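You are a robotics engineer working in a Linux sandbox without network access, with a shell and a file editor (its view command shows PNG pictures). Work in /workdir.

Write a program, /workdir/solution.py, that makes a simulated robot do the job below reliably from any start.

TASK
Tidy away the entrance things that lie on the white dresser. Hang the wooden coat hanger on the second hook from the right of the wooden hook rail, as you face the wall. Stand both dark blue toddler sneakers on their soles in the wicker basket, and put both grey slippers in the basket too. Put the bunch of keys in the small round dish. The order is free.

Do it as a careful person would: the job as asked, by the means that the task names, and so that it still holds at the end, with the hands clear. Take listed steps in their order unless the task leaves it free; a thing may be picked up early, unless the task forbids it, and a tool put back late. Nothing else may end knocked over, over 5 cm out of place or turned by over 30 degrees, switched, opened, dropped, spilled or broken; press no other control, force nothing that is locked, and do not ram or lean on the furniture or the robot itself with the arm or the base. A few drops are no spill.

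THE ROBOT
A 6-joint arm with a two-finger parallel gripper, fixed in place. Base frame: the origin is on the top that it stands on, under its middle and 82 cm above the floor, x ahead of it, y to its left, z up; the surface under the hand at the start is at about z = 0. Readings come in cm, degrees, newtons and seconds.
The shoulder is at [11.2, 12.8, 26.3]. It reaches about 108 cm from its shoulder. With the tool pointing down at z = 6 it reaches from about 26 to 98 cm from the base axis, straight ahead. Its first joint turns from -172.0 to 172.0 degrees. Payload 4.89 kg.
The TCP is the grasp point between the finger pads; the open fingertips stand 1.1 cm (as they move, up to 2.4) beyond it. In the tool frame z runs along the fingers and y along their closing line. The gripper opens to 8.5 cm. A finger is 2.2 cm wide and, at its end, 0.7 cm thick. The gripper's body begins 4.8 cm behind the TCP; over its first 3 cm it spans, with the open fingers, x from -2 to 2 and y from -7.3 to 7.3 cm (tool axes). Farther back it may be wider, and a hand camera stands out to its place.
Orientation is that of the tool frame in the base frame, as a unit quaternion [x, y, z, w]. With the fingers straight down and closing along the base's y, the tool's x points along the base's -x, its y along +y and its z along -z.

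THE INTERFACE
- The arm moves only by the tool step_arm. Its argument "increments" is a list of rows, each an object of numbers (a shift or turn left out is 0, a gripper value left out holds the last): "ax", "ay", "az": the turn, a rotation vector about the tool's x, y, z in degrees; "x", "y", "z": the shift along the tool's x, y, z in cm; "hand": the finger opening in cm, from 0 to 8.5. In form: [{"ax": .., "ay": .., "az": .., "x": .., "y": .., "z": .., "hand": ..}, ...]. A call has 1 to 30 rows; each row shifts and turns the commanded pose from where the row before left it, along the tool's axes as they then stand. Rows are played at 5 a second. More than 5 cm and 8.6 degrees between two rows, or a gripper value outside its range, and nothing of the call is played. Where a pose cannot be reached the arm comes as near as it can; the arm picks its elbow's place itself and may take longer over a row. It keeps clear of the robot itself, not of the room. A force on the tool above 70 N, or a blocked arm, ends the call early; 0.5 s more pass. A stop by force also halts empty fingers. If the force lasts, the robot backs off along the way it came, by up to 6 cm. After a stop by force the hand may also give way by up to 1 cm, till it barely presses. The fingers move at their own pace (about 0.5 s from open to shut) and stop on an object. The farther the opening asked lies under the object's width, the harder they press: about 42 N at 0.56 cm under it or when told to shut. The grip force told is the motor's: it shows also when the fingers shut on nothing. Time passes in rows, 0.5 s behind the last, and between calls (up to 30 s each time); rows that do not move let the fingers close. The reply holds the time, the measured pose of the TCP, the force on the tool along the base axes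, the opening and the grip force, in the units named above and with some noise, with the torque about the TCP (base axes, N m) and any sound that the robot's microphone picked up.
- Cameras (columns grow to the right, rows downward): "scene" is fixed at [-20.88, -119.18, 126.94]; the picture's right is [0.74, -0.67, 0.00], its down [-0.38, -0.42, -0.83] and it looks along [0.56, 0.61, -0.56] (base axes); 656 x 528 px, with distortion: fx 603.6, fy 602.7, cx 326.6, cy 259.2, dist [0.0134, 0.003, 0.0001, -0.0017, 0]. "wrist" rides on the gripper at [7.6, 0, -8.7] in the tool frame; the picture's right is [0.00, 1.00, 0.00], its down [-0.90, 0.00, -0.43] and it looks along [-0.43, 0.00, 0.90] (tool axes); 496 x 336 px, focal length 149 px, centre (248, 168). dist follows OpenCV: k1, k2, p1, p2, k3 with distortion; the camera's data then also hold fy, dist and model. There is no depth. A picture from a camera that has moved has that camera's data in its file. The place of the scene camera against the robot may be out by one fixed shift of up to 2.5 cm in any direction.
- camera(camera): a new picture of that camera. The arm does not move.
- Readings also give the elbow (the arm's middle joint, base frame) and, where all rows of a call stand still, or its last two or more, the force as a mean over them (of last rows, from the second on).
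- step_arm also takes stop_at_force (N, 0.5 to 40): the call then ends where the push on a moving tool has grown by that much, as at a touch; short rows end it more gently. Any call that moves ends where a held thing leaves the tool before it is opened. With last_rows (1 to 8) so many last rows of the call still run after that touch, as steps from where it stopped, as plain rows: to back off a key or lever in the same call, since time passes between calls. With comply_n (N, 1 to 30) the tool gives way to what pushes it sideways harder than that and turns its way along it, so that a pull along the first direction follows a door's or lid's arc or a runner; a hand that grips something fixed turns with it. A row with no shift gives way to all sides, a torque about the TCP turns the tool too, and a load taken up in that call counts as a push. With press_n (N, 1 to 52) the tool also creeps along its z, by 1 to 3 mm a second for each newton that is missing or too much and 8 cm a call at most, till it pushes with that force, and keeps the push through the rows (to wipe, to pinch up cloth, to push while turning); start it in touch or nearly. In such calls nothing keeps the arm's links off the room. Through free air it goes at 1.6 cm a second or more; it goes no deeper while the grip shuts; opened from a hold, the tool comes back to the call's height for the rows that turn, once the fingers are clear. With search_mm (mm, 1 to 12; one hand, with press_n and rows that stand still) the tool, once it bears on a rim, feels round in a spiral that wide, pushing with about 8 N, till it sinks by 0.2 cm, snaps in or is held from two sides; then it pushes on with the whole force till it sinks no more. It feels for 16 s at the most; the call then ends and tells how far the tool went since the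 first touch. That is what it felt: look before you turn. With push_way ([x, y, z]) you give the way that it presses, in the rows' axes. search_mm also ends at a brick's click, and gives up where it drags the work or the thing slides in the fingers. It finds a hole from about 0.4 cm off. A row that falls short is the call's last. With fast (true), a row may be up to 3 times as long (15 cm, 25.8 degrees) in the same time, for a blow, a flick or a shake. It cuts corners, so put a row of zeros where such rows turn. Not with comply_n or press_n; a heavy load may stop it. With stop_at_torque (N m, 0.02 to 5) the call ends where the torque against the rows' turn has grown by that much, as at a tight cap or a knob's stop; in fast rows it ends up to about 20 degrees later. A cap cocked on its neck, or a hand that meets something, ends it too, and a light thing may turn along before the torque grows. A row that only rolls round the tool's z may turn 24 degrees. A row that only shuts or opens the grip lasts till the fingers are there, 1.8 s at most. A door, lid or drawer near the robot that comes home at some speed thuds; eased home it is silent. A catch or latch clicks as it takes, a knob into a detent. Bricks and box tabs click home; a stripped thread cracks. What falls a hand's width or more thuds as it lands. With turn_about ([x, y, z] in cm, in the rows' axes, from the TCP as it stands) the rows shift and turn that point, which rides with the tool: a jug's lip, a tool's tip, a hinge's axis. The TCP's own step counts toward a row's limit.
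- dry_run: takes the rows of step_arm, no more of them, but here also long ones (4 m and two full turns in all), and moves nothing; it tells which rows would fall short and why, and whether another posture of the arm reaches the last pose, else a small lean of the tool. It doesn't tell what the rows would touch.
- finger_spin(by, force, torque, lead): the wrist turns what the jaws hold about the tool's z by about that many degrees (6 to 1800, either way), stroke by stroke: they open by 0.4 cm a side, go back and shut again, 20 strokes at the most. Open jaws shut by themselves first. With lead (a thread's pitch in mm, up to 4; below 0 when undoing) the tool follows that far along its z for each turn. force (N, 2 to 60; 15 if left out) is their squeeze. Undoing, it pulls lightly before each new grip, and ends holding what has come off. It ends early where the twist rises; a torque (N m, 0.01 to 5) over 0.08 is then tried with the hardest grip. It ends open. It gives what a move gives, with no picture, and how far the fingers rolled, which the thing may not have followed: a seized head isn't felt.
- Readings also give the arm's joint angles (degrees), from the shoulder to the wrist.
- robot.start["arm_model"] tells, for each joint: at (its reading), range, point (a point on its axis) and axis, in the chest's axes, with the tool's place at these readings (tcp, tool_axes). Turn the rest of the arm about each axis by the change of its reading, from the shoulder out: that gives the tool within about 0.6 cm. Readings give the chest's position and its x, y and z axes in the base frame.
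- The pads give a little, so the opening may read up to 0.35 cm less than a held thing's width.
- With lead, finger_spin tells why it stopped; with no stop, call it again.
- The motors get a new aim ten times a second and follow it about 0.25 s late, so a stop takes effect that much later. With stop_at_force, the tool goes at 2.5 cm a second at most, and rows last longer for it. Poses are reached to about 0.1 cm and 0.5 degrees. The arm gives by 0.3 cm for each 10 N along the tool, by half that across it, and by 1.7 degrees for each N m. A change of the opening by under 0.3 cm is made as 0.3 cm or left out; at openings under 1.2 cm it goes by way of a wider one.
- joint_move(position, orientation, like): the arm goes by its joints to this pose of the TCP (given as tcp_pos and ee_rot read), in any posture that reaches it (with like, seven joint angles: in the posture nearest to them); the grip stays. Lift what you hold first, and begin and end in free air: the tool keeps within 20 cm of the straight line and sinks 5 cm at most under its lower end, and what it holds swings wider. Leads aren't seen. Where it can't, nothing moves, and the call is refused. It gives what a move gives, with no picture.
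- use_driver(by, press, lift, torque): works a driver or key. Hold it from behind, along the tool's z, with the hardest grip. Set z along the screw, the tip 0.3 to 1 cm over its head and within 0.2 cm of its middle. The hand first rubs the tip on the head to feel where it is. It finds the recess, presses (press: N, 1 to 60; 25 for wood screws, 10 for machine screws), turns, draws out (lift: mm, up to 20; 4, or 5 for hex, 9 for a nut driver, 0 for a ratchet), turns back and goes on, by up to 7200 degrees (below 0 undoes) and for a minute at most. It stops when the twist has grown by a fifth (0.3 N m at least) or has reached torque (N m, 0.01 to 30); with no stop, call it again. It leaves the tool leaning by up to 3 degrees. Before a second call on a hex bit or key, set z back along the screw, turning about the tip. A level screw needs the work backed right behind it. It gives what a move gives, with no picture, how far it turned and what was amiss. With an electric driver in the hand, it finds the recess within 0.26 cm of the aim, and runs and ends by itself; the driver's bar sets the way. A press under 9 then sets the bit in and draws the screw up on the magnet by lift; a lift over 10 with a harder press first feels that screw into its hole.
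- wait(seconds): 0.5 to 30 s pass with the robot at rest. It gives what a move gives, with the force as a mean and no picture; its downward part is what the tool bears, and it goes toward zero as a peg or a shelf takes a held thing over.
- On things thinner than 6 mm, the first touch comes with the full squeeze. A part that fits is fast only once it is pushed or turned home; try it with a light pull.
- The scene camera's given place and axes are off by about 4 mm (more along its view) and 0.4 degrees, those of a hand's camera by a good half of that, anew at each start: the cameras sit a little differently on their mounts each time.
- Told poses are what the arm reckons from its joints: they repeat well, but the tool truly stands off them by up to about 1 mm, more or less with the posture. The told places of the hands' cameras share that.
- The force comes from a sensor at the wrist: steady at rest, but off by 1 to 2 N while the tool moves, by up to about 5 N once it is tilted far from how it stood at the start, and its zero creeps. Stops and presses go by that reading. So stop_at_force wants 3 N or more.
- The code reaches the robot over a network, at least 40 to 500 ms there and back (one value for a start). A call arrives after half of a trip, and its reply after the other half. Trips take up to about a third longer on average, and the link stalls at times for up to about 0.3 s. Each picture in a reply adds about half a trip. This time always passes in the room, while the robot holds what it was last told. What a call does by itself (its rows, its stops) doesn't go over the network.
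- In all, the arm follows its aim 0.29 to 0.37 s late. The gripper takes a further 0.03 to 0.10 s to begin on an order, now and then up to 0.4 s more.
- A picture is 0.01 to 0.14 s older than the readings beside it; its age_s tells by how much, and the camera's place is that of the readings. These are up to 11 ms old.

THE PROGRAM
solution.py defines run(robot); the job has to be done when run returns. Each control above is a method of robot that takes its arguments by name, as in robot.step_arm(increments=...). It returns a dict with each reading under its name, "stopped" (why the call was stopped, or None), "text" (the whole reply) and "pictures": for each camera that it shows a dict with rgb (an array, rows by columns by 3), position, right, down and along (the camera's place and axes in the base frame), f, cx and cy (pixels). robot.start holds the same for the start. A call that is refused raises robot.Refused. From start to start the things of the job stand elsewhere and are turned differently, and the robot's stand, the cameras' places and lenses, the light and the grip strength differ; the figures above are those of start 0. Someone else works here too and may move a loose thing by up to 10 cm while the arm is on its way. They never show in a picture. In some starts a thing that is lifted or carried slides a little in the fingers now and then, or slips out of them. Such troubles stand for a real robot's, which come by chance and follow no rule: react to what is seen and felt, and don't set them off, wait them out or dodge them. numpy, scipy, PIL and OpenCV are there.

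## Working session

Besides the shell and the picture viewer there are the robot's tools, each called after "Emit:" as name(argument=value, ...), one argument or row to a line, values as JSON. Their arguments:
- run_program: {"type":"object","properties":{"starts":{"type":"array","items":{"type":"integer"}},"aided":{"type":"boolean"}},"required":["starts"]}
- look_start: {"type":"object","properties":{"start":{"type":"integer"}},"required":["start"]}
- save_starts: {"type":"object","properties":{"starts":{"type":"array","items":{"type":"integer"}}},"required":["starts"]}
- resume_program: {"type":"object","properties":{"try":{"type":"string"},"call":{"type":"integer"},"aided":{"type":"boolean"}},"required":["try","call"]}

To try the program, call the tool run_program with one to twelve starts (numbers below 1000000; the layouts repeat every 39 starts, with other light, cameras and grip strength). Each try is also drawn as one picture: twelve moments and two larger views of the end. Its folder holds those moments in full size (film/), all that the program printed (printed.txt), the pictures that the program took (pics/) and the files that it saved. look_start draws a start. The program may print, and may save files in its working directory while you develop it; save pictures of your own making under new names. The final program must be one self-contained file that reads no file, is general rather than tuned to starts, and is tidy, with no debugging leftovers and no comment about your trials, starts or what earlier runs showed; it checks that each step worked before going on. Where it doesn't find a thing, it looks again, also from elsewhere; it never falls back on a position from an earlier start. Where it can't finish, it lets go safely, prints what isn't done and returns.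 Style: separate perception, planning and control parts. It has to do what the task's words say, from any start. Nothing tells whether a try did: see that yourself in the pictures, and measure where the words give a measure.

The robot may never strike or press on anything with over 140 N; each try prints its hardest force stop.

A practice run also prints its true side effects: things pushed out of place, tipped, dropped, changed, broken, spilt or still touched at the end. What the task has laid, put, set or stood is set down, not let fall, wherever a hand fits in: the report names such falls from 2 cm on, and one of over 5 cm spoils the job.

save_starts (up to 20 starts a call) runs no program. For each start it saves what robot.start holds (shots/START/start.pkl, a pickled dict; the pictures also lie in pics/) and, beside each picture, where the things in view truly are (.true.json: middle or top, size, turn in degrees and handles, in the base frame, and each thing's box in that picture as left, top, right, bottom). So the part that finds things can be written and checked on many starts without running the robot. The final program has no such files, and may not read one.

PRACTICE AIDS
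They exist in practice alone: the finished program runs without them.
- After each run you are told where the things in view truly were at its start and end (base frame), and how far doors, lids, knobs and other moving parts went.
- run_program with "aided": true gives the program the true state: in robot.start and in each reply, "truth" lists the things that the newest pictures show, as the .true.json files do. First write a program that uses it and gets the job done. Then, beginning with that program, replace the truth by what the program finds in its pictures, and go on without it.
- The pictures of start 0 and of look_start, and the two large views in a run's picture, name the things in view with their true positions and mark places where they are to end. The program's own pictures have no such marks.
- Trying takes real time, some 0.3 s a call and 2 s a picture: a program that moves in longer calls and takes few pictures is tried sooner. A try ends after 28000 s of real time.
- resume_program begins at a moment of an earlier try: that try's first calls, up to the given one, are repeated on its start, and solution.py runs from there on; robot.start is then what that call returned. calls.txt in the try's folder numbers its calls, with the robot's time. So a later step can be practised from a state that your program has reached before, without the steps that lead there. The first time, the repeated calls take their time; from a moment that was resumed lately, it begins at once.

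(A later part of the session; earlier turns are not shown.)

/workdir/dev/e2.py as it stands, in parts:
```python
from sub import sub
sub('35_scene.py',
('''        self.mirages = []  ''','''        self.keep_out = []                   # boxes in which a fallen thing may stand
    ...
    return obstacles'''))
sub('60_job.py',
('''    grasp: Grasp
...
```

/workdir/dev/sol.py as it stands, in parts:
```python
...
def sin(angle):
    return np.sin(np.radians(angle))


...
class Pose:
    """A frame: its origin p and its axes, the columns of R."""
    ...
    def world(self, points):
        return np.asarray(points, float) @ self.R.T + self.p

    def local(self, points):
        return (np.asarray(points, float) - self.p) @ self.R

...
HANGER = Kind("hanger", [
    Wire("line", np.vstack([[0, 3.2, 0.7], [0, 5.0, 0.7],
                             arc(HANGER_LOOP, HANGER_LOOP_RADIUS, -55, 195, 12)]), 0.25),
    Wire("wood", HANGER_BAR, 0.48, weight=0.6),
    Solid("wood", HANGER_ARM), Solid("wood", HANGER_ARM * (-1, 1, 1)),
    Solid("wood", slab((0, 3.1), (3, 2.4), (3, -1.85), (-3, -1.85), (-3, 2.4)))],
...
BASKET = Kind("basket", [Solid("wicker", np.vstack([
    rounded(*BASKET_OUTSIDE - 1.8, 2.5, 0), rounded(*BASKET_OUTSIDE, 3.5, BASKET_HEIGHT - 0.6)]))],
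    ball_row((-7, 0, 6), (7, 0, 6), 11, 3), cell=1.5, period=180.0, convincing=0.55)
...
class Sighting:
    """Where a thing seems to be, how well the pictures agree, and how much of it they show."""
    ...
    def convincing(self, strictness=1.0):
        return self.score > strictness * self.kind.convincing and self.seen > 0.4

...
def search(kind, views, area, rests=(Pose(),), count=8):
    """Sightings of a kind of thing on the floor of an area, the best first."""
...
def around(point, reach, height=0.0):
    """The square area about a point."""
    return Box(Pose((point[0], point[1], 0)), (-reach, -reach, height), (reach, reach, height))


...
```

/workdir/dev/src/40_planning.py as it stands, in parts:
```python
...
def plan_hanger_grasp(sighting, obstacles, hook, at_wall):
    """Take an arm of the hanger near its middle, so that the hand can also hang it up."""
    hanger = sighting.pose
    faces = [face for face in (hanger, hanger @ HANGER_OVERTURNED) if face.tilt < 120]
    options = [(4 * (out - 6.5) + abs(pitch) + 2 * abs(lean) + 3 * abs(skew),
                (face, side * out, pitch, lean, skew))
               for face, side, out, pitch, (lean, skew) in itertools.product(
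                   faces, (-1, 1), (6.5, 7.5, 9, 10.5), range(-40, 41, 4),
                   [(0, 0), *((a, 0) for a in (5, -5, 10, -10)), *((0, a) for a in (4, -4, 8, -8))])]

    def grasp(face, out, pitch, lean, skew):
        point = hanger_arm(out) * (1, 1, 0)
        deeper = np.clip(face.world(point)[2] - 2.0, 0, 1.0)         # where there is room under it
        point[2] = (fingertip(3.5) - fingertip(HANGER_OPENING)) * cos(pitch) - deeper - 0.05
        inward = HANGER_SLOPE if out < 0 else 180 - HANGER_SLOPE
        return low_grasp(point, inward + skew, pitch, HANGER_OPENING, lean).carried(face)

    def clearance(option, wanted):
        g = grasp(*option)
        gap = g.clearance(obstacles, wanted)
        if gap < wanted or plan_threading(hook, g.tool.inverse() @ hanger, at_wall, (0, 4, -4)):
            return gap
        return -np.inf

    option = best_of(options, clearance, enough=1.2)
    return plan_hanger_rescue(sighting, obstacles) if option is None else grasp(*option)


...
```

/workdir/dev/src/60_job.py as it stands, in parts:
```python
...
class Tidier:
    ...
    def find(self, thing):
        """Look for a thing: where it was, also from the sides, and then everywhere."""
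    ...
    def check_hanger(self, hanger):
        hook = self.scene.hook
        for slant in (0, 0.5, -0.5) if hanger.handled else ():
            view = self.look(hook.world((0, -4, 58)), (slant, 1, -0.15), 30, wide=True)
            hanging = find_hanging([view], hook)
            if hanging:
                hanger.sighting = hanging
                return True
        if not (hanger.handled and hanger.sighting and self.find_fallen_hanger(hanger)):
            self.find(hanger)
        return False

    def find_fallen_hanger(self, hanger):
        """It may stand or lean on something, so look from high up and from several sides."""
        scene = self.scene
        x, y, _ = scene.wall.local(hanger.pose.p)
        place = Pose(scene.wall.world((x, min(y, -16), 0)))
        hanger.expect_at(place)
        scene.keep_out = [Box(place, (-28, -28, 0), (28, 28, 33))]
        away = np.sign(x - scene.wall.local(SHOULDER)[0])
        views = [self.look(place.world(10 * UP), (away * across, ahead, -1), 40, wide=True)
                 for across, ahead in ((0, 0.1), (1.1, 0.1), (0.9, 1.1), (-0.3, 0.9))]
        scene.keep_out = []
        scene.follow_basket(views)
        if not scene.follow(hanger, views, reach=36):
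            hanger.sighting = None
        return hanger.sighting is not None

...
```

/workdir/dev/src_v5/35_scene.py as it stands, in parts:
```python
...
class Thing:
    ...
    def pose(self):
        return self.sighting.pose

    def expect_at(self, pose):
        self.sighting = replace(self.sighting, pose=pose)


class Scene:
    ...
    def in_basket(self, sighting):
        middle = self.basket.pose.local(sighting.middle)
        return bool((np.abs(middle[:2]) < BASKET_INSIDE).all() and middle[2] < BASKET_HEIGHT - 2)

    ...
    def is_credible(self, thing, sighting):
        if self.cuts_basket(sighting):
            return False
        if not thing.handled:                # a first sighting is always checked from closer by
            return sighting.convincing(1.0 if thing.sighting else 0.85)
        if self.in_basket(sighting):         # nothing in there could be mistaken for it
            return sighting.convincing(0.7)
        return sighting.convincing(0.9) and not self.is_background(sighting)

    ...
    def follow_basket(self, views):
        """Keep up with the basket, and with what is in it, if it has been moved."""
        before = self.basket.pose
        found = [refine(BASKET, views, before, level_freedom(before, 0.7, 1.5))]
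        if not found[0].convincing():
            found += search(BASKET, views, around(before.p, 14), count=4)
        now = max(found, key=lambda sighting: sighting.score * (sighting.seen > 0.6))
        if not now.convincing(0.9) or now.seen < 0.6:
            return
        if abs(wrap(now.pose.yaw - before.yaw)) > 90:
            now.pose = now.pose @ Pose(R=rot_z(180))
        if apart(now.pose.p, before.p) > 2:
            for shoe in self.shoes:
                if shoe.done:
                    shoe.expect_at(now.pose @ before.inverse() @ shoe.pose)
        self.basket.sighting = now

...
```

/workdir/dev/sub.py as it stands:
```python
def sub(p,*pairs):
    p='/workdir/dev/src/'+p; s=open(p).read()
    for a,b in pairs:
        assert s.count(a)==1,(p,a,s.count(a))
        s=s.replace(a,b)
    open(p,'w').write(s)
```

```bash
cd /workdir/dev; cat src/20_things.py; cat shim.py hooks.py x_hfall.py; awk 'length>100{print FILENAME": "FNR": "length}' src/*.py
```

```text
# =============================================================================
# The things: each in its own frame, with the origin under its middle
# =============================================================================

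@dataclass
class Solid:
    """A convex piece of a thing.  With facing, a patch seen from that side only."""
    colour: str
    corners: np.ndarray
    facing: tuple = None
    weight: float = 1.0
    outlined: bool = True                    # whether its edge stands out


@dataclass
class Wire:
    """A thin piece of a thing."""
    colour: str
    points: np.ndarray
    radius: float
    weight: float = 1.0
    outlined = True
    facing = None


@dataclass(eq=False)
class Kind:
    """A kind of thing: its pieces for perception and its bulk for planning."""
    name: str
    pieces: list                             # later ones cover earlier ones
    balls: np.ndarray = None                 # rows of x, y, z, radius
    rests: tuple = (Pose(),)                 # the ways in which it can lie
    cell: float = 0.8                        # how finely it has to be searched for
    period: float = 360.0                    # the turn after which it looks the same
    convincing: float = 0.45                 # the score from which on a sighting counts
    soft_width: float = 0.0                  # a grip narrower than this squashes it

    @property
    def corners(self):
        return np.vstack([piece.corners for piece in self.pieces
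                          if isinstance(piece, Solid) and piece.outlined])

    def squashed(self, axis, opening):
        """Its shape between fingers that close along an axis of its own frame."""
        if opening >= self.soft_width:
            return self
        middle = self.corners.mean(0)
        squash = (1 - opening / self.soft_width) * np.outer(axis, axis)
        return replace(self, pieces=[
            replace(piece, corners=piece.corners - (piece.corners - middle) @ squash)
            for piece in self.pieces])


def ball_row(start, end, radius, count):
    return np.c_[np.linspace(start, end, count), np.full(count, radius)]


def mirrored(*points):
    """The points and their images on the other side of y = 0."""
    return np.vstack([points, np.multiply(points, (1, -1, 1))])


def block(xs, ys, zs):
    return np.array(list(itertools.product(xs, ys, zs)), float)


def slab(*outline, thickness=1.4):
    return np.array([[x, y, z] for z in (0, thickness) for x, y in outline], float)


def arc(centre, radius, start=0, end=360, count=25):
    return np.array([np.add(centre, radius * heading(a)) for a in np.linspace(start, end, count)])


def rounded(half_x, half_y, radius, z):
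    """The outline of a level rectangle with round corners."""
    return np.vstack([arc((x * (half_x - radius), y * (half_y - radius), z), radius, a, a + 90, 5)
                      for x, y, a in ((1, 1, 0), (-1, 1, 90), (-1, -1, 180), (1, -1, 270))])


def shoe_rests(half_width, height):
    """A shoe on its sole, on either side, and upside down."""
    on_side = [Pose(half_width * UP, rot_x(96 * way) @ rot_z(5 * way)) @ Pose(-height / 2 * UP)
               for way in (1, -1)]
    return Pose(), *on_side, Pose((0, 0, height - 1), rot_x(180) @ rot_y(-15))


SNEAKER = Kind("sneaker", [
    Solid("navy", mirrored((-7.2, 0.5, 0.4), (-6.3, 1.9, 0), (-4.8, 2.1, 0), (-0.5, 2.1, 0),
                           (-7.2, 0.7, 2.9), (-6.0, 1.7, 2.8), (-4.0, 2.0, 3.0), (-0.7, 2.1, 3.4),
                           (-6.6, 0.5, 5.9), (-5.6, 1.3, 5.4), (-2.5, 1.8, 5.4), (-2.3, 0.9, 7.1),
                           (-0.1, 1.3, 5.2))),
    Solid("navy", mirrored((-1.2, 2.0, 0), (1.5, 2.7, 0), (3.2, 3.2, 0), (5.3, 2.9, 0.2),
                           (6.5, 2.0, 0.2), (7.3, 0.8, 0.4), (7.2, 0.8, 2.1), (6.5, 1.5, 2.5),
                           (4.5, 2.3, 2.5), (2.8, 2.8, 2.2), (4.6, 0.9, 3.3), (2.0, 1.2, 3.8),
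                           (-0.8, 2.0, 3.5), (-1.2, 1.1, 5.7))),
    Solid("any", mirrored((-6.6, 0.5, 5.9), (-5.6, 1.3, 5.4), (-2.6, 1.5, 5.4), (-2.3, 0.9, 7.1),
                          (-0.8, 0.9, 5.7)), facing=(0, 0, 1), weight=0)],
    np.vstack([ball_row((-5.2, 0, 2.2), (-1.5, 0, 2.2), 2.2, 3),
               ball_row((-5.0, 0, 4.1), (-1.5, 0, 5.0), 2.0, 3),
               ball_row((3.2, -1.3, 1.9), (3.2, 1.3, 1.9), 1.9, 2),
               [[1.0, 0, 2.7, 2.7], [5.6, 0, 1.8, 1.8]]]),
    shoe_rests(2.6, 7.2))

SLIPPER = Kind("slipper", [
    Solid("grey", mirrored((-7.5, 0.7, 0.4), (-6.7, 1.6, 0), (-5.3, 2.1, 0), (-1.1, 1.9, 0),
                           (-7.0, 0.6, 3.4), (-6.5, 1.6, 3.2), (-4.5, 2.1, 3.0), (-1.5, 1.9, 3.5),
                           (-0.3, 0.7, 4.3))),
    Solid("grey", mirrored((-1.0, 1.8, 0), (1.7, 2.6, 0), (3.8, 2.8, 0), (5.8, 2.4, 0.3),
                           (7.1, 1.6, 0.4), (7.7, 0.5, 0.4), (7.4, 0.6, 1.7), (6.4, 1.7, 2.1),
                           (3.9, 2.5, 2.1), (3.6, 0.8, 2.9), (-0.9, 1.8, 3.6), (-0.3, 0.8, 4.4))),
    Solid("dark", mirrored((-6.6, 0.6, 3.3), (-6.2, 1.2, 3.2), (-4.4, 1.6, 2.9), (-2.0, 1.45, 3.1),
                           (-1.0, 0.9, 4.1), (-0.1, 0.3, 4.4)), facing=(0, 0, 1), weight=2),
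    Solid("dark", mirrored((-7.4, 0.6, 0), (-6.7, 1.6, 0), (1.7, 2.5, 0), (3.8, 2.7, 0),
                           (5.8, 2.3, 0), (7.5, 0.6, 0.2)), facing=(0, 0, -1))],
    np.vstack([ball_row((-5.6, 0, 2.0), (0.5, 0, 2.3), 2.05, 4),
               [[3.2, 1.2, 1.6, 1.6], [3.2, -1.2, 1.6, 1.6], [6.0, 0, 1.5, 1.5]]]),
    shoe_rests(2.3, 4.4), soft_width=4.3)

KEY_RING, KEY_RING_RADIUS = np.array([-2.2, 0.0, 0.0]), 1.3
KEY_LENGTH, KEY_FAN, KEYS_HEIGHT = 5.7, (-30, 0, 30), 0.7


def key_bunch(heads):
    """Three keys that fan out from a ring: (colour, angle) of each head, the lowest first."""
    blades = [Wire("metal" if angle else "brass",
                   KEY_RING + np.outer((3.0, KEY_LENGTH), heading(angle)) + 0.35 * UP, 0.38)
              for angle in KEY_FAN]
    heads = [Solid(colour, Pose(KEY_RING, rot_z(angle)).world(
        rounded(1.15, 1.12, 0.4, 0.25 + 0.2 * level) + (1.75, 0, 0)), weight=float(colour != "any"))
        for level, (colour, angle) in enumerate(heads)]
    ring = Wire("metal", arc(KEY_RING + 0.3 * UP, KEY_RING_RADIUS, 80, 280, 9), 0.1, weight=0.4)
    around = Solid("white", arc((0, 0, 0), 6), weight=0.8, outlined=False)
    balls = np.array([[-2.4, 0, 0.4, 1.1], [-0.7, 1.1, 0.4, 1.2], [-0.7, -1.1, 0.4, 1.2],
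                      [2.2, 2.5, 0.4, 0.7], [2.2, -2.5, 0.4, 0.7], [2.9, 0, 0.4, 0.7]])
    return Kind("keys", [around, ring, *blades, *heads], balls, cell=0.4, convincing=0.38)


KEYS = key_bunch([("blue", -30), ("any", 0), ("dark", 30)])
KEYS_OVERTURNED = key_bunch([("dark", -30), ("any", 0), ("blue", 30)])

DISH_RADIUS, DISH_HEIGHT = 5.5, 2.4
DISH_FLOOR_RADIUS, DISH_FLOOR = 3.0, 0.8
DISH = Kind("dish", [
    Solid("smooth", arc((0, 0, DISH_HEIGHT), DISH_RADIUS - 0.5), weight=0.4, outlined=False),
    Wire("line", arc((0, 0, DISH_HEIGHT), DISH_RADIUS, count=37), 0.4)],
    np.vstack([np.c_[arc((0, 0, 1.9), DISH_RADIUS - 0.5, count=31), np.full(31, 0.6)],
               [0, 0, -3, 4]]), cell=0.5, period=1.0)

HANGER_LOOP, HANGER_LOOP_RADIUS = np.array([0.0, 8.7, 0.7]), 2.7      # its wire hook
HANGER_SLOPE, HANGER_THICKNESS = 31.5, 1.4
HANGER_OVERTURNED = Pose((0, 0, HANGER_THICKNESS), rot_y(180))
HANGER_ARM = slab((2.6, 2.6), (4.6, 1.5), (17.9, -7.3), (16.6, -9.7), (2.6, -1.85))
HANGER_BAR = np.array([[-16.1, -11.05, 0.7], [16.1, -11.05, 0.7]])
HANGER = Kind("hanger", [
    Wire("line", np.vstack([[0, 3.2, 0.7], [0, 5.0, 0.7],
                             arc(HANGER_LOOP, HANGER_LOOP_RADIUS, -55, 195, 12)]), 0.25),
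    Wire("wood", HANGER_BAR, 0.48, weight=0.6),
    Solid("wood", HANGER_ARM), Solid("wood", HANGER_ARM * (-1, 1, 1)),
    Solid("wood", slab((0, 3.1), (3, 2.4), (3, -1.85), (-3, -1.85), (-3, 2.4)))],
    np.vstack([ball_row((-16.8, -8.3, 0.7), (-2, 0.8, 0.7), 1.5, 7),
               ball_row((16.8, -8.3, 0.7), (2, 0.8, 0.7), 1.5, 7),
               ball_row((-15.5, -11.1, 0.7), (15.5, -11.1, 0.7), 0.7, 11),
               np.c_[arc(HANGER_LOOP, HANGER_LOOP_RADIUS, -45, 180, 6), np.full(6, 0.4)]]),
    (Pose(), HANGER_OVERTURNED), convincing=0.35)
HANGER_CLOSE_UP = replace(HANGER, pieces=[replace(HANGER.pieces[0], radius=0.3, weight=3.0),
                                          *HANGER.pieces[1:]])        # its wire counts for more


def hanger_arm(out):
    """The middle of the hanger's arm, so far out to one side."""
    drop = (np.abs(out) - 5) * np.tan(np.radians(HANGER_SLOPE))
    return np.stack(np.broadcast_arrays(out, np.minimum(-0.98 - drop, 0.6), 0.7), -1)


BASKET_FLOOR, BASKET_HEIGHT, BASKET_FLARE = 0.8, 13.0, 5.0
BASKET_INSIDE = np.array([15.1, 9.6])        # half the size of its floor
BASKET_OUTSIDE = np.array([18.0, 12.0])      # half the size over its rim
BASKET = Kind("basket", [Solid("wicker", np.vstack([
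    rounded(*BASKET_OUTSIDE - 1.8, 2.5, 0), rounded(*BASKET_OUTSIDE, 3.5, BASKET_HEIGHT - 0.6)]))],
    ball_row((-7, 0, 6), (7, 0, 6), 11, 3), cell=1.5, period=180.0, convincing=0.55)

CLUTTER_HEIGHT = 8.0                         # nothing else on the dresser is higher

# The rail's frame lies on the wall, under the rail's middle at the height of the
# dresser's top: x runs to the right and y into the wall.
HOOK_PLACES = 13.93 * np.arange(-2, 3)
HOOK_PRONG = np.array([[0, -8.45, 69.85], [0, -5.7, 66.7], [0, -4.7, 66.05], [0, -3.95, 65.85],
                       [0, -2.1, 66.2]])
HOOK_BELOW = np.array([[0, -6.05, 63.7], [0, -6.0, 62.5], [0, -5.2, 61.5], [0, -4.2, 61.3],
                       [0, -3.4, 61.65], [0, -2.1, 62.7]])
RAIL = Kind("rail", [
    Solid("wood", block((-34.3, 34.3), (-2.2, -0.5), (60.3, 69.75))),
    *[Solid("black", block((x - 0.8, x + 0.8), (-2.2,), (62.15, 66.7))) for x in HOOK_PLACES],
    *[Wire("black", wire + (x, 0, 0), 0.38) for x in HOOK_PLACES
      for wire in (HOOK_PRONG, HOOK_BELOW)]],
    ball_row((-30, -3, 65), (30, -3, 65), 5, 9), convincing=0.38)
RAIL_FROM_BASKET = Pose((-6.9, 19.9, 0))     # where to begin looking for it
HANGING = 0.0, -4.2, 63.7, 0.0               # the hanger at rest, as hanger_at takes it


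def hanger_at(hook, overturned, x, y, z, swing, skew=0.0):
    """The hanger with its loop's middle at x, y, z of a hook, and its foot swung from the wall."""
    axes = rot_z(skew) @ rot_x(90 - swing) @ rot_y(180 * overturned)
    return hook @ Pose(np.array([-x if overturned else x, y, z]) - axes @ HANGER_LOOP, axes)


# ---------------- practice only ----------------
import pickle as _pickle, sys as _sys
_SHOTS=[]; _TRUTH={}; _TAG=['']; _LOG=open('log.txt','w'); _N=[0]
def _log(*a): print('[%d]'%_N[0],*a,file=_LOG); _LOG.flush()
def _where(k=2):
    fr=_sys._getframe(k); names=[]
    while fr is not None and len(names)<9:
        if fr.f_code.co_name[0] not in '_<' and fr.f_code.co_name not in('picture','view','run'): names.append(fr.f_code.co_name)
        fr=fr.f_back
    return '<'.join(names[:4])
class _Spy:
    def __init__(s,r): s.r=r; s.start=r.start; s.Refused=r.Refused; s.last=r.start; s._keep(r.start,'start')
    def _keep(s,r,tag):
        if 'tcp_pos' in r: s.last=r
        for x in r.get('truth') or []: _TRUTH[x['name']]=x
        for cam,c in (r.get('pictures') or {}).items():
            l=s.last; c=dict(c); c['rgb']=cv2.imencode('.png',c['rgb'])[1]
            c.update(cam=cam,tag=tag,truth=r.get('truth'),tcp=l['tcp_pos'],quat=l['ee_rot'],width=l['gripper_width'],call=_N[0]); _SHOTS.append(c)
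    def __getattr__(s,name):
        f=getattr(s.r,name)
        def g(**k):
            _N[0]+=1; r=f(**k); w=_where()
            s._keep(r,'%d %s'%(_N[0],_TAG[0] or w))
            if r.get('stopped'): _log('STOP',r['stopped'][:90],w,np.round(r['tcp_pos'],1),np.round(r['contact_force'],1),np.round(r['joint angles']).astype(int))
            for l in r['text'].split('\n'):
                if name!='dry_run' and ('sound' in l or 'heard' in l or 'short' in l): _log(l[:150],w)
            return r
        return g
_run=run
def run(robot):
    try: _run(_Spy(robot))
    finally: _pickle.dump(_SHOTS,open('shots.pkl','wb'))
import time as _time
_NAMES={'sneaker':['left toddler sneaker','right toddler sneaker'],'slipper':['left kids slipper','right kids slipper'],'keys':['bunch of keys'],'dish':['key dish'],'hanger':['wooden hanger'],'basket':['basket'],'rail':['fourth hook rail hook']}
def _err(s):
    if s is None: return 'None'
    out='%s %.2f seen %.1f at %s yaw %.0f tilt %.0f'%(s.kind.name,s.score,s.seen,s.pose.p.round(1),s.pose.yaw,s.pose.tilt)
    T=[_TRUTH[n] for n in _NAMES[s.kind.name] if n in _TRUTH]
    if T:
        mid={'sneaker':(0,0,3.6),'slipper':(0,0,2.2),'keys':(0,0,.35),'hanger':(0,0,.7),'rail':(13.93,-5.5,66.8)}.get(s.kind.name,(0,0,.8)); m=s.pose.world(mid)
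        x=min(T,key=lambda x:np.linalg.norm(np.array(x.get('centre',x.get('top')))-m)); e=m-x.get('centre',x.get('top'))
        out+=' | err %s %.0f ttilt %s'%(e.round(1),wrap(s.pose.yaw-x['yaw']) if s.kind.name!='dish' else 0,x.get('tilt'))
    return out
def _hook(name,fmt):
    f=globals()[name]
    def g(*a,**k):
        t=_time.process_time(); r=f(*a,**k); w=_where(); m=fmt(r,w,*a)
        if m: _log(name,m,'(%.1fs)'%(_time.process_time()-t),w)
        return r
    globals()[name]=g
def _tool(p):
    q=joints_for(p); return '%s q %s'%(p.p.round(1),None if q is None else q.round().astype(int))
_hook('refine',lambda r,w,*a: None if w.startswith(('search<','best<see_held','fit<','best<measure','best<find_rail')) else _err(r))
for _n in ('see_held_hanger','see_held_shoe'): _hook(_n,lambda r,w,*a:_err(r))
_hook('measure_wall',lambda r,w,*a:_err(Sighting(RAIL,r,1,1)))
_hook('search',lambda r,w,*a: '; '.join([_err(s) for s in r[:1]]+['%.2f@%.0f,%.0f'%(s.score,*s.pose.p[:2]) for s in r[1:4]]))
_hook('find_rail',lambda r,w,*a:_err(r))
_hook('find_clutter',lambda r,w,*a:(np.save('clutter%d.npy'%_N[0],r),len(r))[1])
for _n in ('plan_shoe_grasp','plan_shoe_drop','plan_hanger_grasp','plan_hanger_rescue','plan_hanger_aside','plan_keys_pinch','plan_keys_slide','plan_keys_drop'):
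    _hook(_n,lambda r,w,*a: None if 'room' in w else 'None' if r is None else _tool(r.tool)+' tilt %.0f open %s slide %s'%(180-r.tool.tilt,getattr(r,'opening',''),getattr(r,'slide','')))
_hook('plan_route',lambda r,w,*a:'None %s %s'%(a[0].round(),a[1].round()) if r is None else None)
_print=print
def print(*a,**k):
    _print(*a,**k)
    if 'file' not in k: _log('PRINT',*a)


# ---------------- practice only: let the hanger go over the basket ----------------
_T=[None]; _budget=[None]; _left=[3]
_init=Tidier.__init__
def _init2(s,r):
    global _rng
    _init(s,r); _T[0]=s; _rng=np.random.default_rng(int(abs(r.start['pictures']['wrist']['rgb'].astype(int).sum()))%100000)
Tidier.__init__=_init2
_play0=Arm._play
def _play1(s,poses,opening=None,touch=None):
    t=_T[0]
    if t is None or t.load is None: _budget[0]=None
    elif t.load.kind is HANGER and _left[0]>0 and opening is None and 'thread' in _where(1)+_where(4):
        if _budget[0] is None: _budget[0]=_rng.uniform(0,45)
        for i,(a,b) in enumerate(zip([s.aim,*poses],poses)):
            if apart(b.p,t.scene.basket.pose.p)<22 and b.p[2]>28: _budget[0]-=a.gap(b)[0]
            if _budget[0]<0:
                _left[0]-=1; _budget[0]=None
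                if i: _play0(s,poses[:i])
                _play0(s,[s.aim]*2,8.5); s.rest(1.0); _play0(s,[s.aim.back(3),s.aim.back(6)]); s.rest(1.0); s.fingers(0); _log('FALL',t.scene.hook.local(s.pose.p).round(1)); return False
    return _play0(s,poses,opening,touch)
Arm._play=_play1
Tidier.put_keys_in_dish=lambda s,k:None
Tidier.check_keys=lambda s,k:True
src/40_planning.py: 383: 101
```

```bash
cd /workdir/dev; python3 - <<'E'
from sub import sub
sub('35_scene.py',
("""        if not found[0].convincing():
            found += search(BASKET, views, around(before.p, 14), count=4)
""","""        if not found[0].convincing():        # it may also just be covered by something
            found += [s for s in search(BASKET, views, around(before.p, 14), count=4)
                      if s.convincing() and abs(sin(s.pose.yaw - before.yaw)) < sin(35)]
"""),
("""        if self.in_basket(sighting):         # nothing in there could be mistaken for it
            return sighting.convincing(0.7)
""","""        if self.in_basket(sighting):         # only wicker and wood look alike in there
            return sighting.convincing(1.0 if thing is self.hanger else 0.7)
"""))
sub('40_planning.py',
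("""    options = [(4 * (out - 6.5) + abs(pitch) + 2 * abs(lean) + 3 * abs(skew),
                (face, side * out, pitch, lean, skew))
               for face, side, out, pitch, (lean, skew) in itertools.product(
                   faces, (-1, 1), (6.5, 7.5, 9, 10.5), range(-40, 41, 4),
                   [(0, 0), *((a, 0) for a in (5, -5, 10, -10)), *((0, a) for a in (4, -4, 8, -8))])]
""","""    slants = [(a, 0) for a in (0, 5, -5, 10, -10)] + [(0, a) for a in (4, -4, 8, -8)]
    options = [(4 * (out - 6.5) + abs(pitch) + 2 * abs(lean) + 3 * abs(skew),
                (face, side * out, pitch, lean, skew))
               for face, side, out, pitch, (lean, skew) in itertools.product(
                   faces, (-1, 1), (6.5, 7.5, 9, 10.5), range(-40, 41, 4), slants)]
"""))
sub('60_job.py',
("""        if not (hanger.handled and hanger.sighting and self.find_fallen_hanger(hanger)):
            self.find(hanger)
        return False

    def find_fallen_hanger(self, hanger):
        \"\"\"It may stand or lean on something, so look from high up and from several sides.\"\"\"
        scene = self.scene
        x, y, _ = scene.wall.local(hanger.pose.p)
        place = Pose(scene.wall.world((x, min(y, -16), 0)))
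        hanger.expect_at(place)
""","""        if not (hanger.handled and self.find_fallen_hanger(hanger)):
            self.find(hanger)
        return False

    def find_fallen_hanger(self, hanger):
        \"\"\"It may stand or lean on something, so look from high up and from several sides.\"\"\"
        scene = self.scene
        x, y, _ = scene.wall.local((hanger if hanger.sighting else scene.basket).pose.p)
        place = Pose(scene.wall.world((x, min(y, -16), 0)))
        hanger.sighting = Sighting(HANGER, place, 0.0, 0.0)
"""),
("(away * across, ahead, -1), 40, wide=True)","(away * across, ahead, -1), 46, wide=True)"))
E
awk 'length>100{print FILENAME": "FNR": "length}' src/*.py; sh build.sh x_hfall.py
```

```text
(no output)
```

Emit:
run_program(
  starts=[12,7,30,25],
  aided=true,
)

```text
start 12: the program ran to its end; ended at 1152 s after 475 calls; force stops 0; side effects: basket was pushed out of place; picture: runs/032_start12/film.png
truly, at the start (base frame, cm): wooden hanger middle [101.6, -30.0, 0.7], turned -45.0 degrees; fourth hook rail hook top [87.3, -3.3, 66.8], turned -45.0 degrees; right toddler sneaker middle [33.6, -30.1, 3.6], turned -156.0 degrees; left toddler sneaker middle [51.0, -20.2, 3.6], turned -153.0 degrees; left kids slipper middle [76.7, -39.3, 2.3], turned -138.0 degrees; right kids slipper middle [51.5, -46.7, 2.2], turned 14.0 degrees; bunch of keys middle [85.3, -50.6, 0.3], turned -18.0 degrees; key dish top [73.8, -60.1, 0.8], turned 111.0 degrees
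truly, at the end (base frame, cm): wooden hanger middle [87.9, -2.5, 55.3], turned 136.0 degrees; fourth hook rail hook top [87.3, -3.3, 66.8], turned -45.0 degrees; right toddler sneaker middle [73.8, -18.5, 4.4], turned -134.0 degrees; basket top [68.3, -14.6, 0.8], turned -59.0 degrees; left toddler sneaker middle [70.4, -9.9, 4.4], turned -108.0 degrees; left kids slipper middle [75.4, -24.9, 3.1], turned -140.0 degrees; right kids slipper middle [62.3, -4.4, 3.0], turned 36.0 degrees; bunch of keys middle [85.3, -50.6, 0.3], turned -18.0 degrees; key dish top [73.8, -60.1, 0.8], turned 111.0 degrees; hat basket middle [68.3, -14.6, 6.5], turned -59.0 degrees; folding umbrella middle [39.8, 1.9, 2.6], turned 45.0 degrees; mitten middle [31.5, 7.9, 0.9], its own corners (two of the hem, then the upper outer ends) [[29.1, -2.3, 1.0], [21.5, 12.0, 1.0], [38.5, 19.0, 0.9], [43.9, 13.6, 1.0]], the middle of its top edge [39.2, 18.3, 1.5], 100% lying open
truly, parts that move: key cabinet door turns from 0 (shut) to 105 (open) degrees: 0 at the start, 0 to 0 on the way, 0 at the end; top right hall dresser drawer slides from 0 (shut) to 633 (open) mm: 0 at the start, 0 to 0 on the way, 0 at the end
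Trouble: the hanger slipped out of the fingers.
Trouble: the fingers missed the hanger.
Trouble: the hanger slipped out of the fingers.
Trouble: the hanger slipped out of the fingers.
Trouble: no sign of the sneaker.
Trouble: no sign of the sneaker.
Trouble: no sign of the sneaker.
Trouble: no sign of the sneaker.
Trouble: no sign of the sneaker.
Not done: sneaker.

start 7: the program ran to its end; ended at 658 s after 308 calls; force stops 0; side effects: spare hanger was dropped, not set down; picture: runs/032_start7/film.png
truly, at the start (base frame, cm): wooden hanger middle [98.1, 50.6, 0.7], turned 0.0 degrees; fourth hook rail hook top [69.0, 59.4, 66.8], turned 0.0 degrees; right toddler sneaker middle [28.7, 3.5, 3.6], turned -49.0 degrees; basket top [62.0, 45.0, 0.8], turned 0.0 degrees; left toddler sneaker middle [59.4, -1.8, 3.6], turned -11.0 degrees; left kids slipper middle [49.1, 24.5, 2.3], turned -19.0 degrees; right kids slipper middle [65.9, 9.1, 2.2], turned -10.0 degrees; bunch of keys middle [94.7, 27.6, 0.3], turned -62.0 degrees; key dish top [103.4, -3.6, 0.8], turned 9.0 degrees
truly, at the end (base frame, cm): wooden hanger middle [69.1, 60.4, 55.3], turned 2.0 degrees; fourth hook rail hook top [69.0, 59.4, 66.8], turned 0.0 degrees; right toddler sneaker middle [58.0, 45.0, 4.4], turned -90.0 degrees; basket top [61.7, 44.7, 0.8], turned -1.0 degrees; left toddler sneaker middle [65.4, 44.1, 4.4], turned 97.0 degrees; left kids slipper middle [50.0, 44.9, 3.1], turned -93.0 degrees; right kids slipper middle [73.1, 44.4, 3.0], turned -92.0 degrees; bunch of keys middle [94.7, 27.6, 0.3], turned -60.0 degrees; key dish top [103.4, -3.6, 0.8], turned 9.0 degrees; hat basket middle [61.7, 44.7, 6.5], turned -1.0 degrees; folding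 umbrella middle [31.8, 29.5, 2.6], turned 90.0 degrees; wallet middle [38.0, 57.5, 0.9], turned 10.0 degrees
truly, parts that move: key cabinet door turns from 0 (shut) to 105 (open) degrees: 0 at the start, 0 to 0 on the way, 0 at the end; top right hall dresser drawer slides from 0 (shut) to 633 (open) mm: 0 at the start, 0 to 0 on the way, 0 at the end; top left hall dresser drawer slides from 0 (shut) to 633 (open) mm: 0 at the start, 0 to 0 on the way, 0 at the end; middle right hall dresser drawer slides from 0 (shut) to 633 (open) mm: 0 at the start, 0 to 0 on the way, 0 at the end
Trouble: the hanger slipped out of the fingers.
Trouble: the hanger slipped out of the fingers.
Trouble: the hanger slipped out of the fingers.
Trouble: the hanger slipped out of the fingers.
Everything is tidied away.

start 30: the program ran to its end; ended at 1790 s after 708 calls; force stops 0; side effects: none; picture: runs/032_start30/film.png
truly, at the start (base frame, cm): wooden hanger middle [93.1, 50.6, 0.7], turned 0.0 degrees; fourth hook rail hook top [64.0, 59.4, 66.8], turned 0.0 degrees; right toddler sneaker middle [38.2, 9.1, 3.6], turned 48.0 degrees; basket top [57.0, 45.0, 0.8], turned 0.0 degrees; left toddler sneaker middle [47.6, 25.7, 3.6], turned 176.0 degrees; left kids slipper middle [61.7, 13.2, 2.3], turned -174.0 degrees; right kids slipper middle [77.2, 17.6, 2.2], turned -75.0 degrees; bunch of keys middle [91.6, 18.2, 0.3], turned -76.0 degrees; key dish top [110.1, 10.1, 0.8], turned 168.0 degrees
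truly, at the end (base frame, cm): wooden hanger middle [81.4, 11.9, 0.7], turned 1.0 degrees; fourth hook rail hook top [64.0, 59.4, 66.8], turned 0.0 degrees; right toddler sneaker middle [51.2, 42.2, 4.4], turned 80.0 degrees; left toddler sneaker middle [58.3, 42.9, 4.4], turned -94.0 degrees; left kids slipper middle [66.7, 42.9, 3.1], turned -91.0 degrees; right kids slipper middle [43.8, 43.2, 3.0], turned -90.0 degrees; bunch of keys middle [91.6, 18.2, 0.3], turned -76.0 degrees; key dish top [110.1, 10.1, 0.8], turned 168.0 degrees
truly, parts that move: key cabinet door turns from 0 (shut) to 105 (open) degrees: 0 at the start, 0 to 0 on the way, 0 at the end; top right hall dresser drawer slides from 0 (shut) to 633 (open) mm: 0 at the start, 0 to 0 on the way, 0 at the end
Trouble: the hanger slipped out of the fingers.
Trouble: the fingers did not get round the hanger.
Trouble: the hanger slipped out of the fingers.
Trouble: the fingers missed the hanger.
Trouble: the fingers missed the hanger.
Trouble: the fingers missed the hanger.
Not done: hanger.

start 25: the program ran to its end; ended at 713 s after 308 calls; force stops 0; side effects: none; picture: runs/032_start25/film.png
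truly, at the start (base frame, cm): wooden hanger middle [105.2, -33.5, 0.7], turned -45.0 degrees; fourth hook rail hook top [90.8, -6.8, 66.8], turned -45.0 degrees; right toddler sneaker middle [27.5, -19.5, 3.6], turned 144.0 degrees; basket top [75.7, -12.0, 0.8], turned -45.0 degrees; left toddler sneaker middle [53.0, -27.8, 3.6], turned -139.0 degrees; left kids slipper middle [50.1, -48.0, 2.3], turned 165.0 degrees; right kids slipper middle [68.5, -49.3, 2.2], turned 132.0 degrees; bunch of keys middle [90.0, -52.9, 0.3], turned 8.0 degrees; key dish top [74.1, -79.0, 0.8], turned 139.0 degrees
truly, at the end (base frame, cm): wooden hanger middle [91.5, -6.3, 55.2], turned -45.0 degrees; fourth hook rail hook top [90.8, -6.8, 66.8], turned -45.0 degrees; right toddler sneaker middle [72.3, -9.0, 4.4], turned -134.0 degrees; basket top [75.0, -11.5, 0.8], turned -46.0 degrees; left toddler sneaker middle [77.4, -13.3, 4.4], turned -125.0 degrees; left kids slipper middle [67.1, -3.1, 3.1], turned -138.0 degrees; right kids slipper middle [82.6, -20.1, 3.0], turned 47.0 degrees; bunch of keys middle [90.0, -52.9, 0.3], turned 8.0 degrees; key dish top [74.1, -79.0, 0.8], turned 139.0 degrees; hat basket middle [75.0, -11.5, 6.5], turned -46.0 degrees; folding umbrella middle [43.3, -1.6, 2.6], turned 45.0 degrees; wallet middle [67.5, 13.8, 0.9], turned -35.0 degrees
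truly, parts that move: top right hall dresser drawer slides from 0 (shut) to 633 (open) mm: 0 at the start, 0 to 0 on the way, 0 at the end; middle right hall dresser drawer slides from 0 (shut) to 633 (open) mm: 0 at the start, 0 to 0 on the way, 0 at the end; key cabinet door turns from 0 (shut) to 105 (open) degrees: 0 at the start, 0 to 0 on the way, 0 at the end
Trouble: the hanger slipped out of the fingers.
Trouble: the hanger slipped out of the fingers.
Trouble: the hanger slipped out of the fingers.
Everything is tidied away.
```

```bash
cd /workdir/dev; cat hsum.py; python3 hsum.py 032 | cut -c1-210 | head -150
```

```text
import sys,glob,pickle,re,numpy as np,sol
for pat in sys.argv[1:]:
  for d in sorted(glob.glob(f'/workdir/runs/{pat}*/')):
    S=pickle.load(open(d+'shots.pkl','rb')); T={}
    for c in S:
        for x in c['truth'] or []: T.setdefault(x['name'],x)
    hk=T['fourth hook rail hook']; H=sol.Pose.flat(*hk['top'][:2],hk['yaw']); out=[]
    def at(n):
        a=[x for c in S if c['call']>n for x in c['truth'] or [] if x['name']=='wooden hanger']
        return a and '%s y%.0f t%s'%(H.local(a[0]['centre']).round().astype(int),sol.wrap(a[0]['yaw']-hk['yaw']),a[0].get('tilt'))
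    for l in open(d+'log.txt'):
        n=int(l.split(']')[0][1:])
        if 'FALL' in l: out.append('\n  %d FALL->%s'%(n,at(n)))
        elif 'PRINT' in l: out.append('%d %s'%(n,l.split('PRINT')[1].strip().replace('Trouble: ','')[:40])+(' ->%s'%at(n) if 'hanger slipped' in l and 'FALL' not in out[-1] else ''))
        elif 'STOP' in l and ('put_back' in l or 'changed by' not in l or 'pick<hang' in l): out.append('%d STOP(%s)%s'%(n,l.split(':')[1][:18],re.search(r'\w+<\w+<(\S+)',l).group(1)[:16]))
        elif 'plan_hanger_rescue' in l: out.append('%d R%s'%(n,'-' if 'None' in l.split('open')[0] else ''))
    print(d.split('/')[-2],'; '.join(out))
032_start12 
  115 FALL->[-2 -7 11] y-42 t27; 115 the hanger slipped out of the fingers.; 136 R; 144 the fingers missed the hanger.; 
  186 FALL->[-7 -7 12] y-50 t26; 186 the hanger slipped out of the fingers.; 
  238 FALL->[  8 -26  12] y-134 t34; 238 the hanger slipped out of the fingers.; 259 R; 273 STOP( the force on the )put_back<hang_ha; 362 no sign of the sneaker.; 389 no sign of the sneaker.; 418 no sign of the
032_start25 
  117 FALL->[ 20 -19   1] y23 t0; 117 the hanger slipped out of the fingers.; 
  155 FALL->[ -1 -19  10] y-7 t36; 155 the hanger slipped out of the fingers.; 176 R; 
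  248 FALL->[ -2 -12   9] y-46 t20; 248 the hanger slipped out of the fingers.; 308 Everything is tidied away.
032_start30 
  114 FALL->[-10 -16   8] y-8 t41; 114 the hanger slipped out of the fingers.; 135 R; 148 STOP( the force on the )put_back<hang_ha; 172 R; 185 STOP( the force on the )put_back<hang_ha; 223 R; 259 R; 265 the fin
  398 FALL->[14 -9  7] y56 t34; 398 the hanger slipped out of the fingers.; 460 R; 469 the fingers missed the hanger.; 531 R; 539 the fingers missed the hanger.; 607 R; 616 the fingers missed the hanger.; 663 R
032_start7 108 STOP( the held thing le)withdraw<lift; 108 the hanger slipped out of the fingers. ->[30 -8  1] y1 t0; 
  152 FALL->[ 24 -22   5] y-30 t35; 152 the hanger slipped out of the fingers.; 
  190 FALL->[  6 -35   1] y-40 t0; 190 the hanger slipped out of the fingers.; 
  247 FALL->[  3 -10  12] y-5 t17; 247 the hanger slipped out of the fingers.; 308 Everything is tidied away.
```

```bash
cd /workdir/dev; ls ../runs/032_start7 ../runs/032_start7/film; grep -v '^\[[0-9]*\] \(refine\|search\)' ../runs/032_start7/log.txt | cut -c1-220 | sed -n 1,200p | awk -F'[][]' '$2>=95' | head -70
```

```text
../runs/032_start7:
calls.txt
clutter20.npy
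film
film.png
log.txt
pics
printed.txt
shots.pkl
solution.py

../runs/032_start7/film:
00_0s.png
01_31s.png
02_66s.png
03_94s.png
04_121s.png
05_154s.png
06_198s.png
07_252s.png
08_326s.png
09_417s.png
10_526s.png
11_658s.png
[98] plan_hanger_grasp [91.1 48.3  2.4] q [ 21  83  19 118  87 170] tilt 16 open 6.3 slide None (0.0s) reach_for<pick<hang_hanger<work_on
[108] STOP stopped in row 6: the held thing left the tool; the commanded pose is now the measured one straight<move<withdraw<lift [90.2 48.2 15.2] [-0.1 -0.1  0.1] [ 21  73   0  21 110  88 170]
[108] heard: thud straight<move<withdraw<lift
[108] PRINT Trouble: the hanger slipped out of the fingers.
[130] measure_wall rail 1.00 seen 1.0 at [55.  64.9  0. ] yaw -0 tilt 0 | err [-0.  -0.1 -0. ] -0 ttilt None (3.8s) measure_hook<hang_hanger<work_on<tidy
[130] plan_hanger_grasp [91.7 49.7  2.5] q [ 21  84  19 123  86 170] tilt 20 open 6.3 slide None (0.0s) reach_for<pick<hang_hanger<work_on
[142] see_held_hanger hanger 0.58 seen 0.9 at [97.8 51.1 12.6] yaw 2 tilt 7 | err [0.1 0.3 0. ] 1 ttilt 1 (2.9s) see_load<pick<hang_hanger<work_on
[144] see_held_hanger hanger 0.55 seen 0.9 at [97.7 50.9 18.4] yaw 2 tilt 1 | err [0.1 0.2 0.2] 2 ttilt 2 (2.8s) see_load<pick<hang_hanger<work_on
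[144] plan_hanger_aside [71.9 15.6  2.6] q [ -2  44 107 168  79 150] tilt 20 open 6.3 slide None (0.0s) hang_hanger<work_on<tidy
[148] heard: thud along<travel<thread_hanger<hang_hanger
[152] FALL [ -1.  -30.5  45.3]
[152] PRINT Trouble: the hanger slipped out of the fingers.
[173] measure_wall rail 1.00 seen 1.0 at [55.1 64.9  0. ] yaw -0 tilt 0 | err [ 0.  -0.1 -0. ] -0 ttilt None (2.5s) measure_hook<hang_hanger<work_on<tidy
[173] plan_hanger_grasp [83.7 38.4 12.7] q [  17   59   50  114   90 -166] tilt 5 open 6.3 slide None (0.2s) reach_for<pick<hang_hanger<work_on
[182] see_held_hanger hanger 0.50 seen 1.0 at [90.7 37.7 18.4] yaw -33 tilt 48 | err [-0.2  0.1 -0.2] 1 ttilt 51 (1.8s) see_load<pick<hang_hanger<work_on
[184] see_held_hanger hanger 0.51 seen 1.0 at [90.7 37.7 21.7] yaw -32 tilt 47 | err [-0.4  0.1 -0.3] 2 ttilt 51 (1.8s) see_load<pick<hang_hanger<work_on
[184] plan_hanger_aside [67.5 12.7  1.8] q [-13  49 121 195  57 148] tilt 41 open 6.3 slide None (0.0s) hang_hanger<work_on<tidy
[186] heard: thud along<travel<thread_hanger<hang_hanger
[190] FALL [  5.6 -32.6  40.1]
[190] PRINT Trouble: the hanger slipped out of the fingers.
[225] measure_wall rail 1.00 seen 1.0 at [55.1 64.8  0. ] yaw -0 tilt 0 | err [-0.  -0.1 -0. ] -0 ttilt None (2.6s) measure_hook<hang_hanger<work_on<tidy
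[225] plan_hanger_grasp [78.8 19.1  2.2] q [  4  53  77 130  90  76] tilt 0 open 6.3 slide None (0.0s) reach_for<pick<hang_hanger<work_on
[234] see_held_hanger hanger 0.60 seen 0.7 at [75.  25.3 14.4] yaw -43 tilt 7 | err [-0.   0.5  0. ] -1 ttilt 10 (2.2s) see_load<pick<hang_hanger<work_on
[236] see_held_hanger hanger 0.60 seen 0.7 at [75.  25.3 17.5] yaw -43 tilt 5 | err [-0.1  0.6  0.1] -1 ttilt 10 (2.3s) see_load<pick<hang_hanger<work_on
[236] plan_hanger_aside [85.5 15.8  2.3] q [  2  60  62 122  90  33] tilt 0 open 6.3 slide None (0.0s) hang_hanger<work_on<tidy
[238] see_held_hanger hanger 0.59 seen 0.7 at [69.  43.5 50.1] yaw 3 tilt 65 | err [-0.4  0.   0.3] 8 ttilt 65 (2.5s) see_load<thread_hanger<hang_hanger<work_on
[240] see_held_hanger hanger 0.57 seen 0.7 at [69.1 45.7 62. ] yaw -1 tilt 64 | err [-0.2  0.3  0.2] 8 ttilt 64 (2.7s) see_load<thread_hanger<hang_hanger<work_on
[243] heard: thud straight<move<thread_hanger<hang_hanger
[247] FALL [  6.4 -25.   64.4]
[247] PRINT Trouble: the hanger slipped out of the fingers.
[269] measure_wall rail 1.00 seen 1.0 at [55.2 64.8  0. ] yaw -0 tilt 0 | err [ 0.1 -0.2 -0. ] -0 ttilt None (3.1s) measure_hook<hang_hanger<work_on<tidy
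[269] plan_hanger_grasp [64.6 47.7  9.9] q [  31   44   94  162   97 -173] tilt 25 open 6.3 slide None (0.1s) reach_for<pick<hang_hanger<work_on
[280] see_held_hanger hanger 0.57 seen 0.7 at [68.8 48.4 21.4] yaw -8 tilt 7 | err [0.5 0.6 0.1] 2 ttilt 4 (2.7s) see_load<pick<hang_hanger<work_on
[280] plan_hanger_aside [71.2 14.9  1.2] q [  0  45 101 153  86 153] tilt 8 open 6.3 slide None (0.0s) hang_hanger<work_on<tidy
[282] see_held_hanger hanger 0.54 seen 0.8 at [68.8 43.6 49.7] yaw 1 tilt 66 | err [0.2 0.2 0.2] -1 ttilt 66 (2.6s) see_load<thread_hanger<hang_hanger<work_on
[284] see_held_hanger hanger 0.58 seen 0.8 at [69.  45.6 62.1] yaw -1 tilt 64 | err [0.1 0.2 0.3] -2 ttilt 63 (3.0s) see_load<thread_hanger<hang_hanger<work_on
[291] STOP stopped in row 12: the force on the tool changed by as much as was asked; the commanded po straight<move<thread_hanger<hang_hanger [61.7 56.5 53.4] [-1.6  3.9 -0.8] [  22   31    0   87  207   41 -125]
[308] PRINT Everything is tidied away.
```

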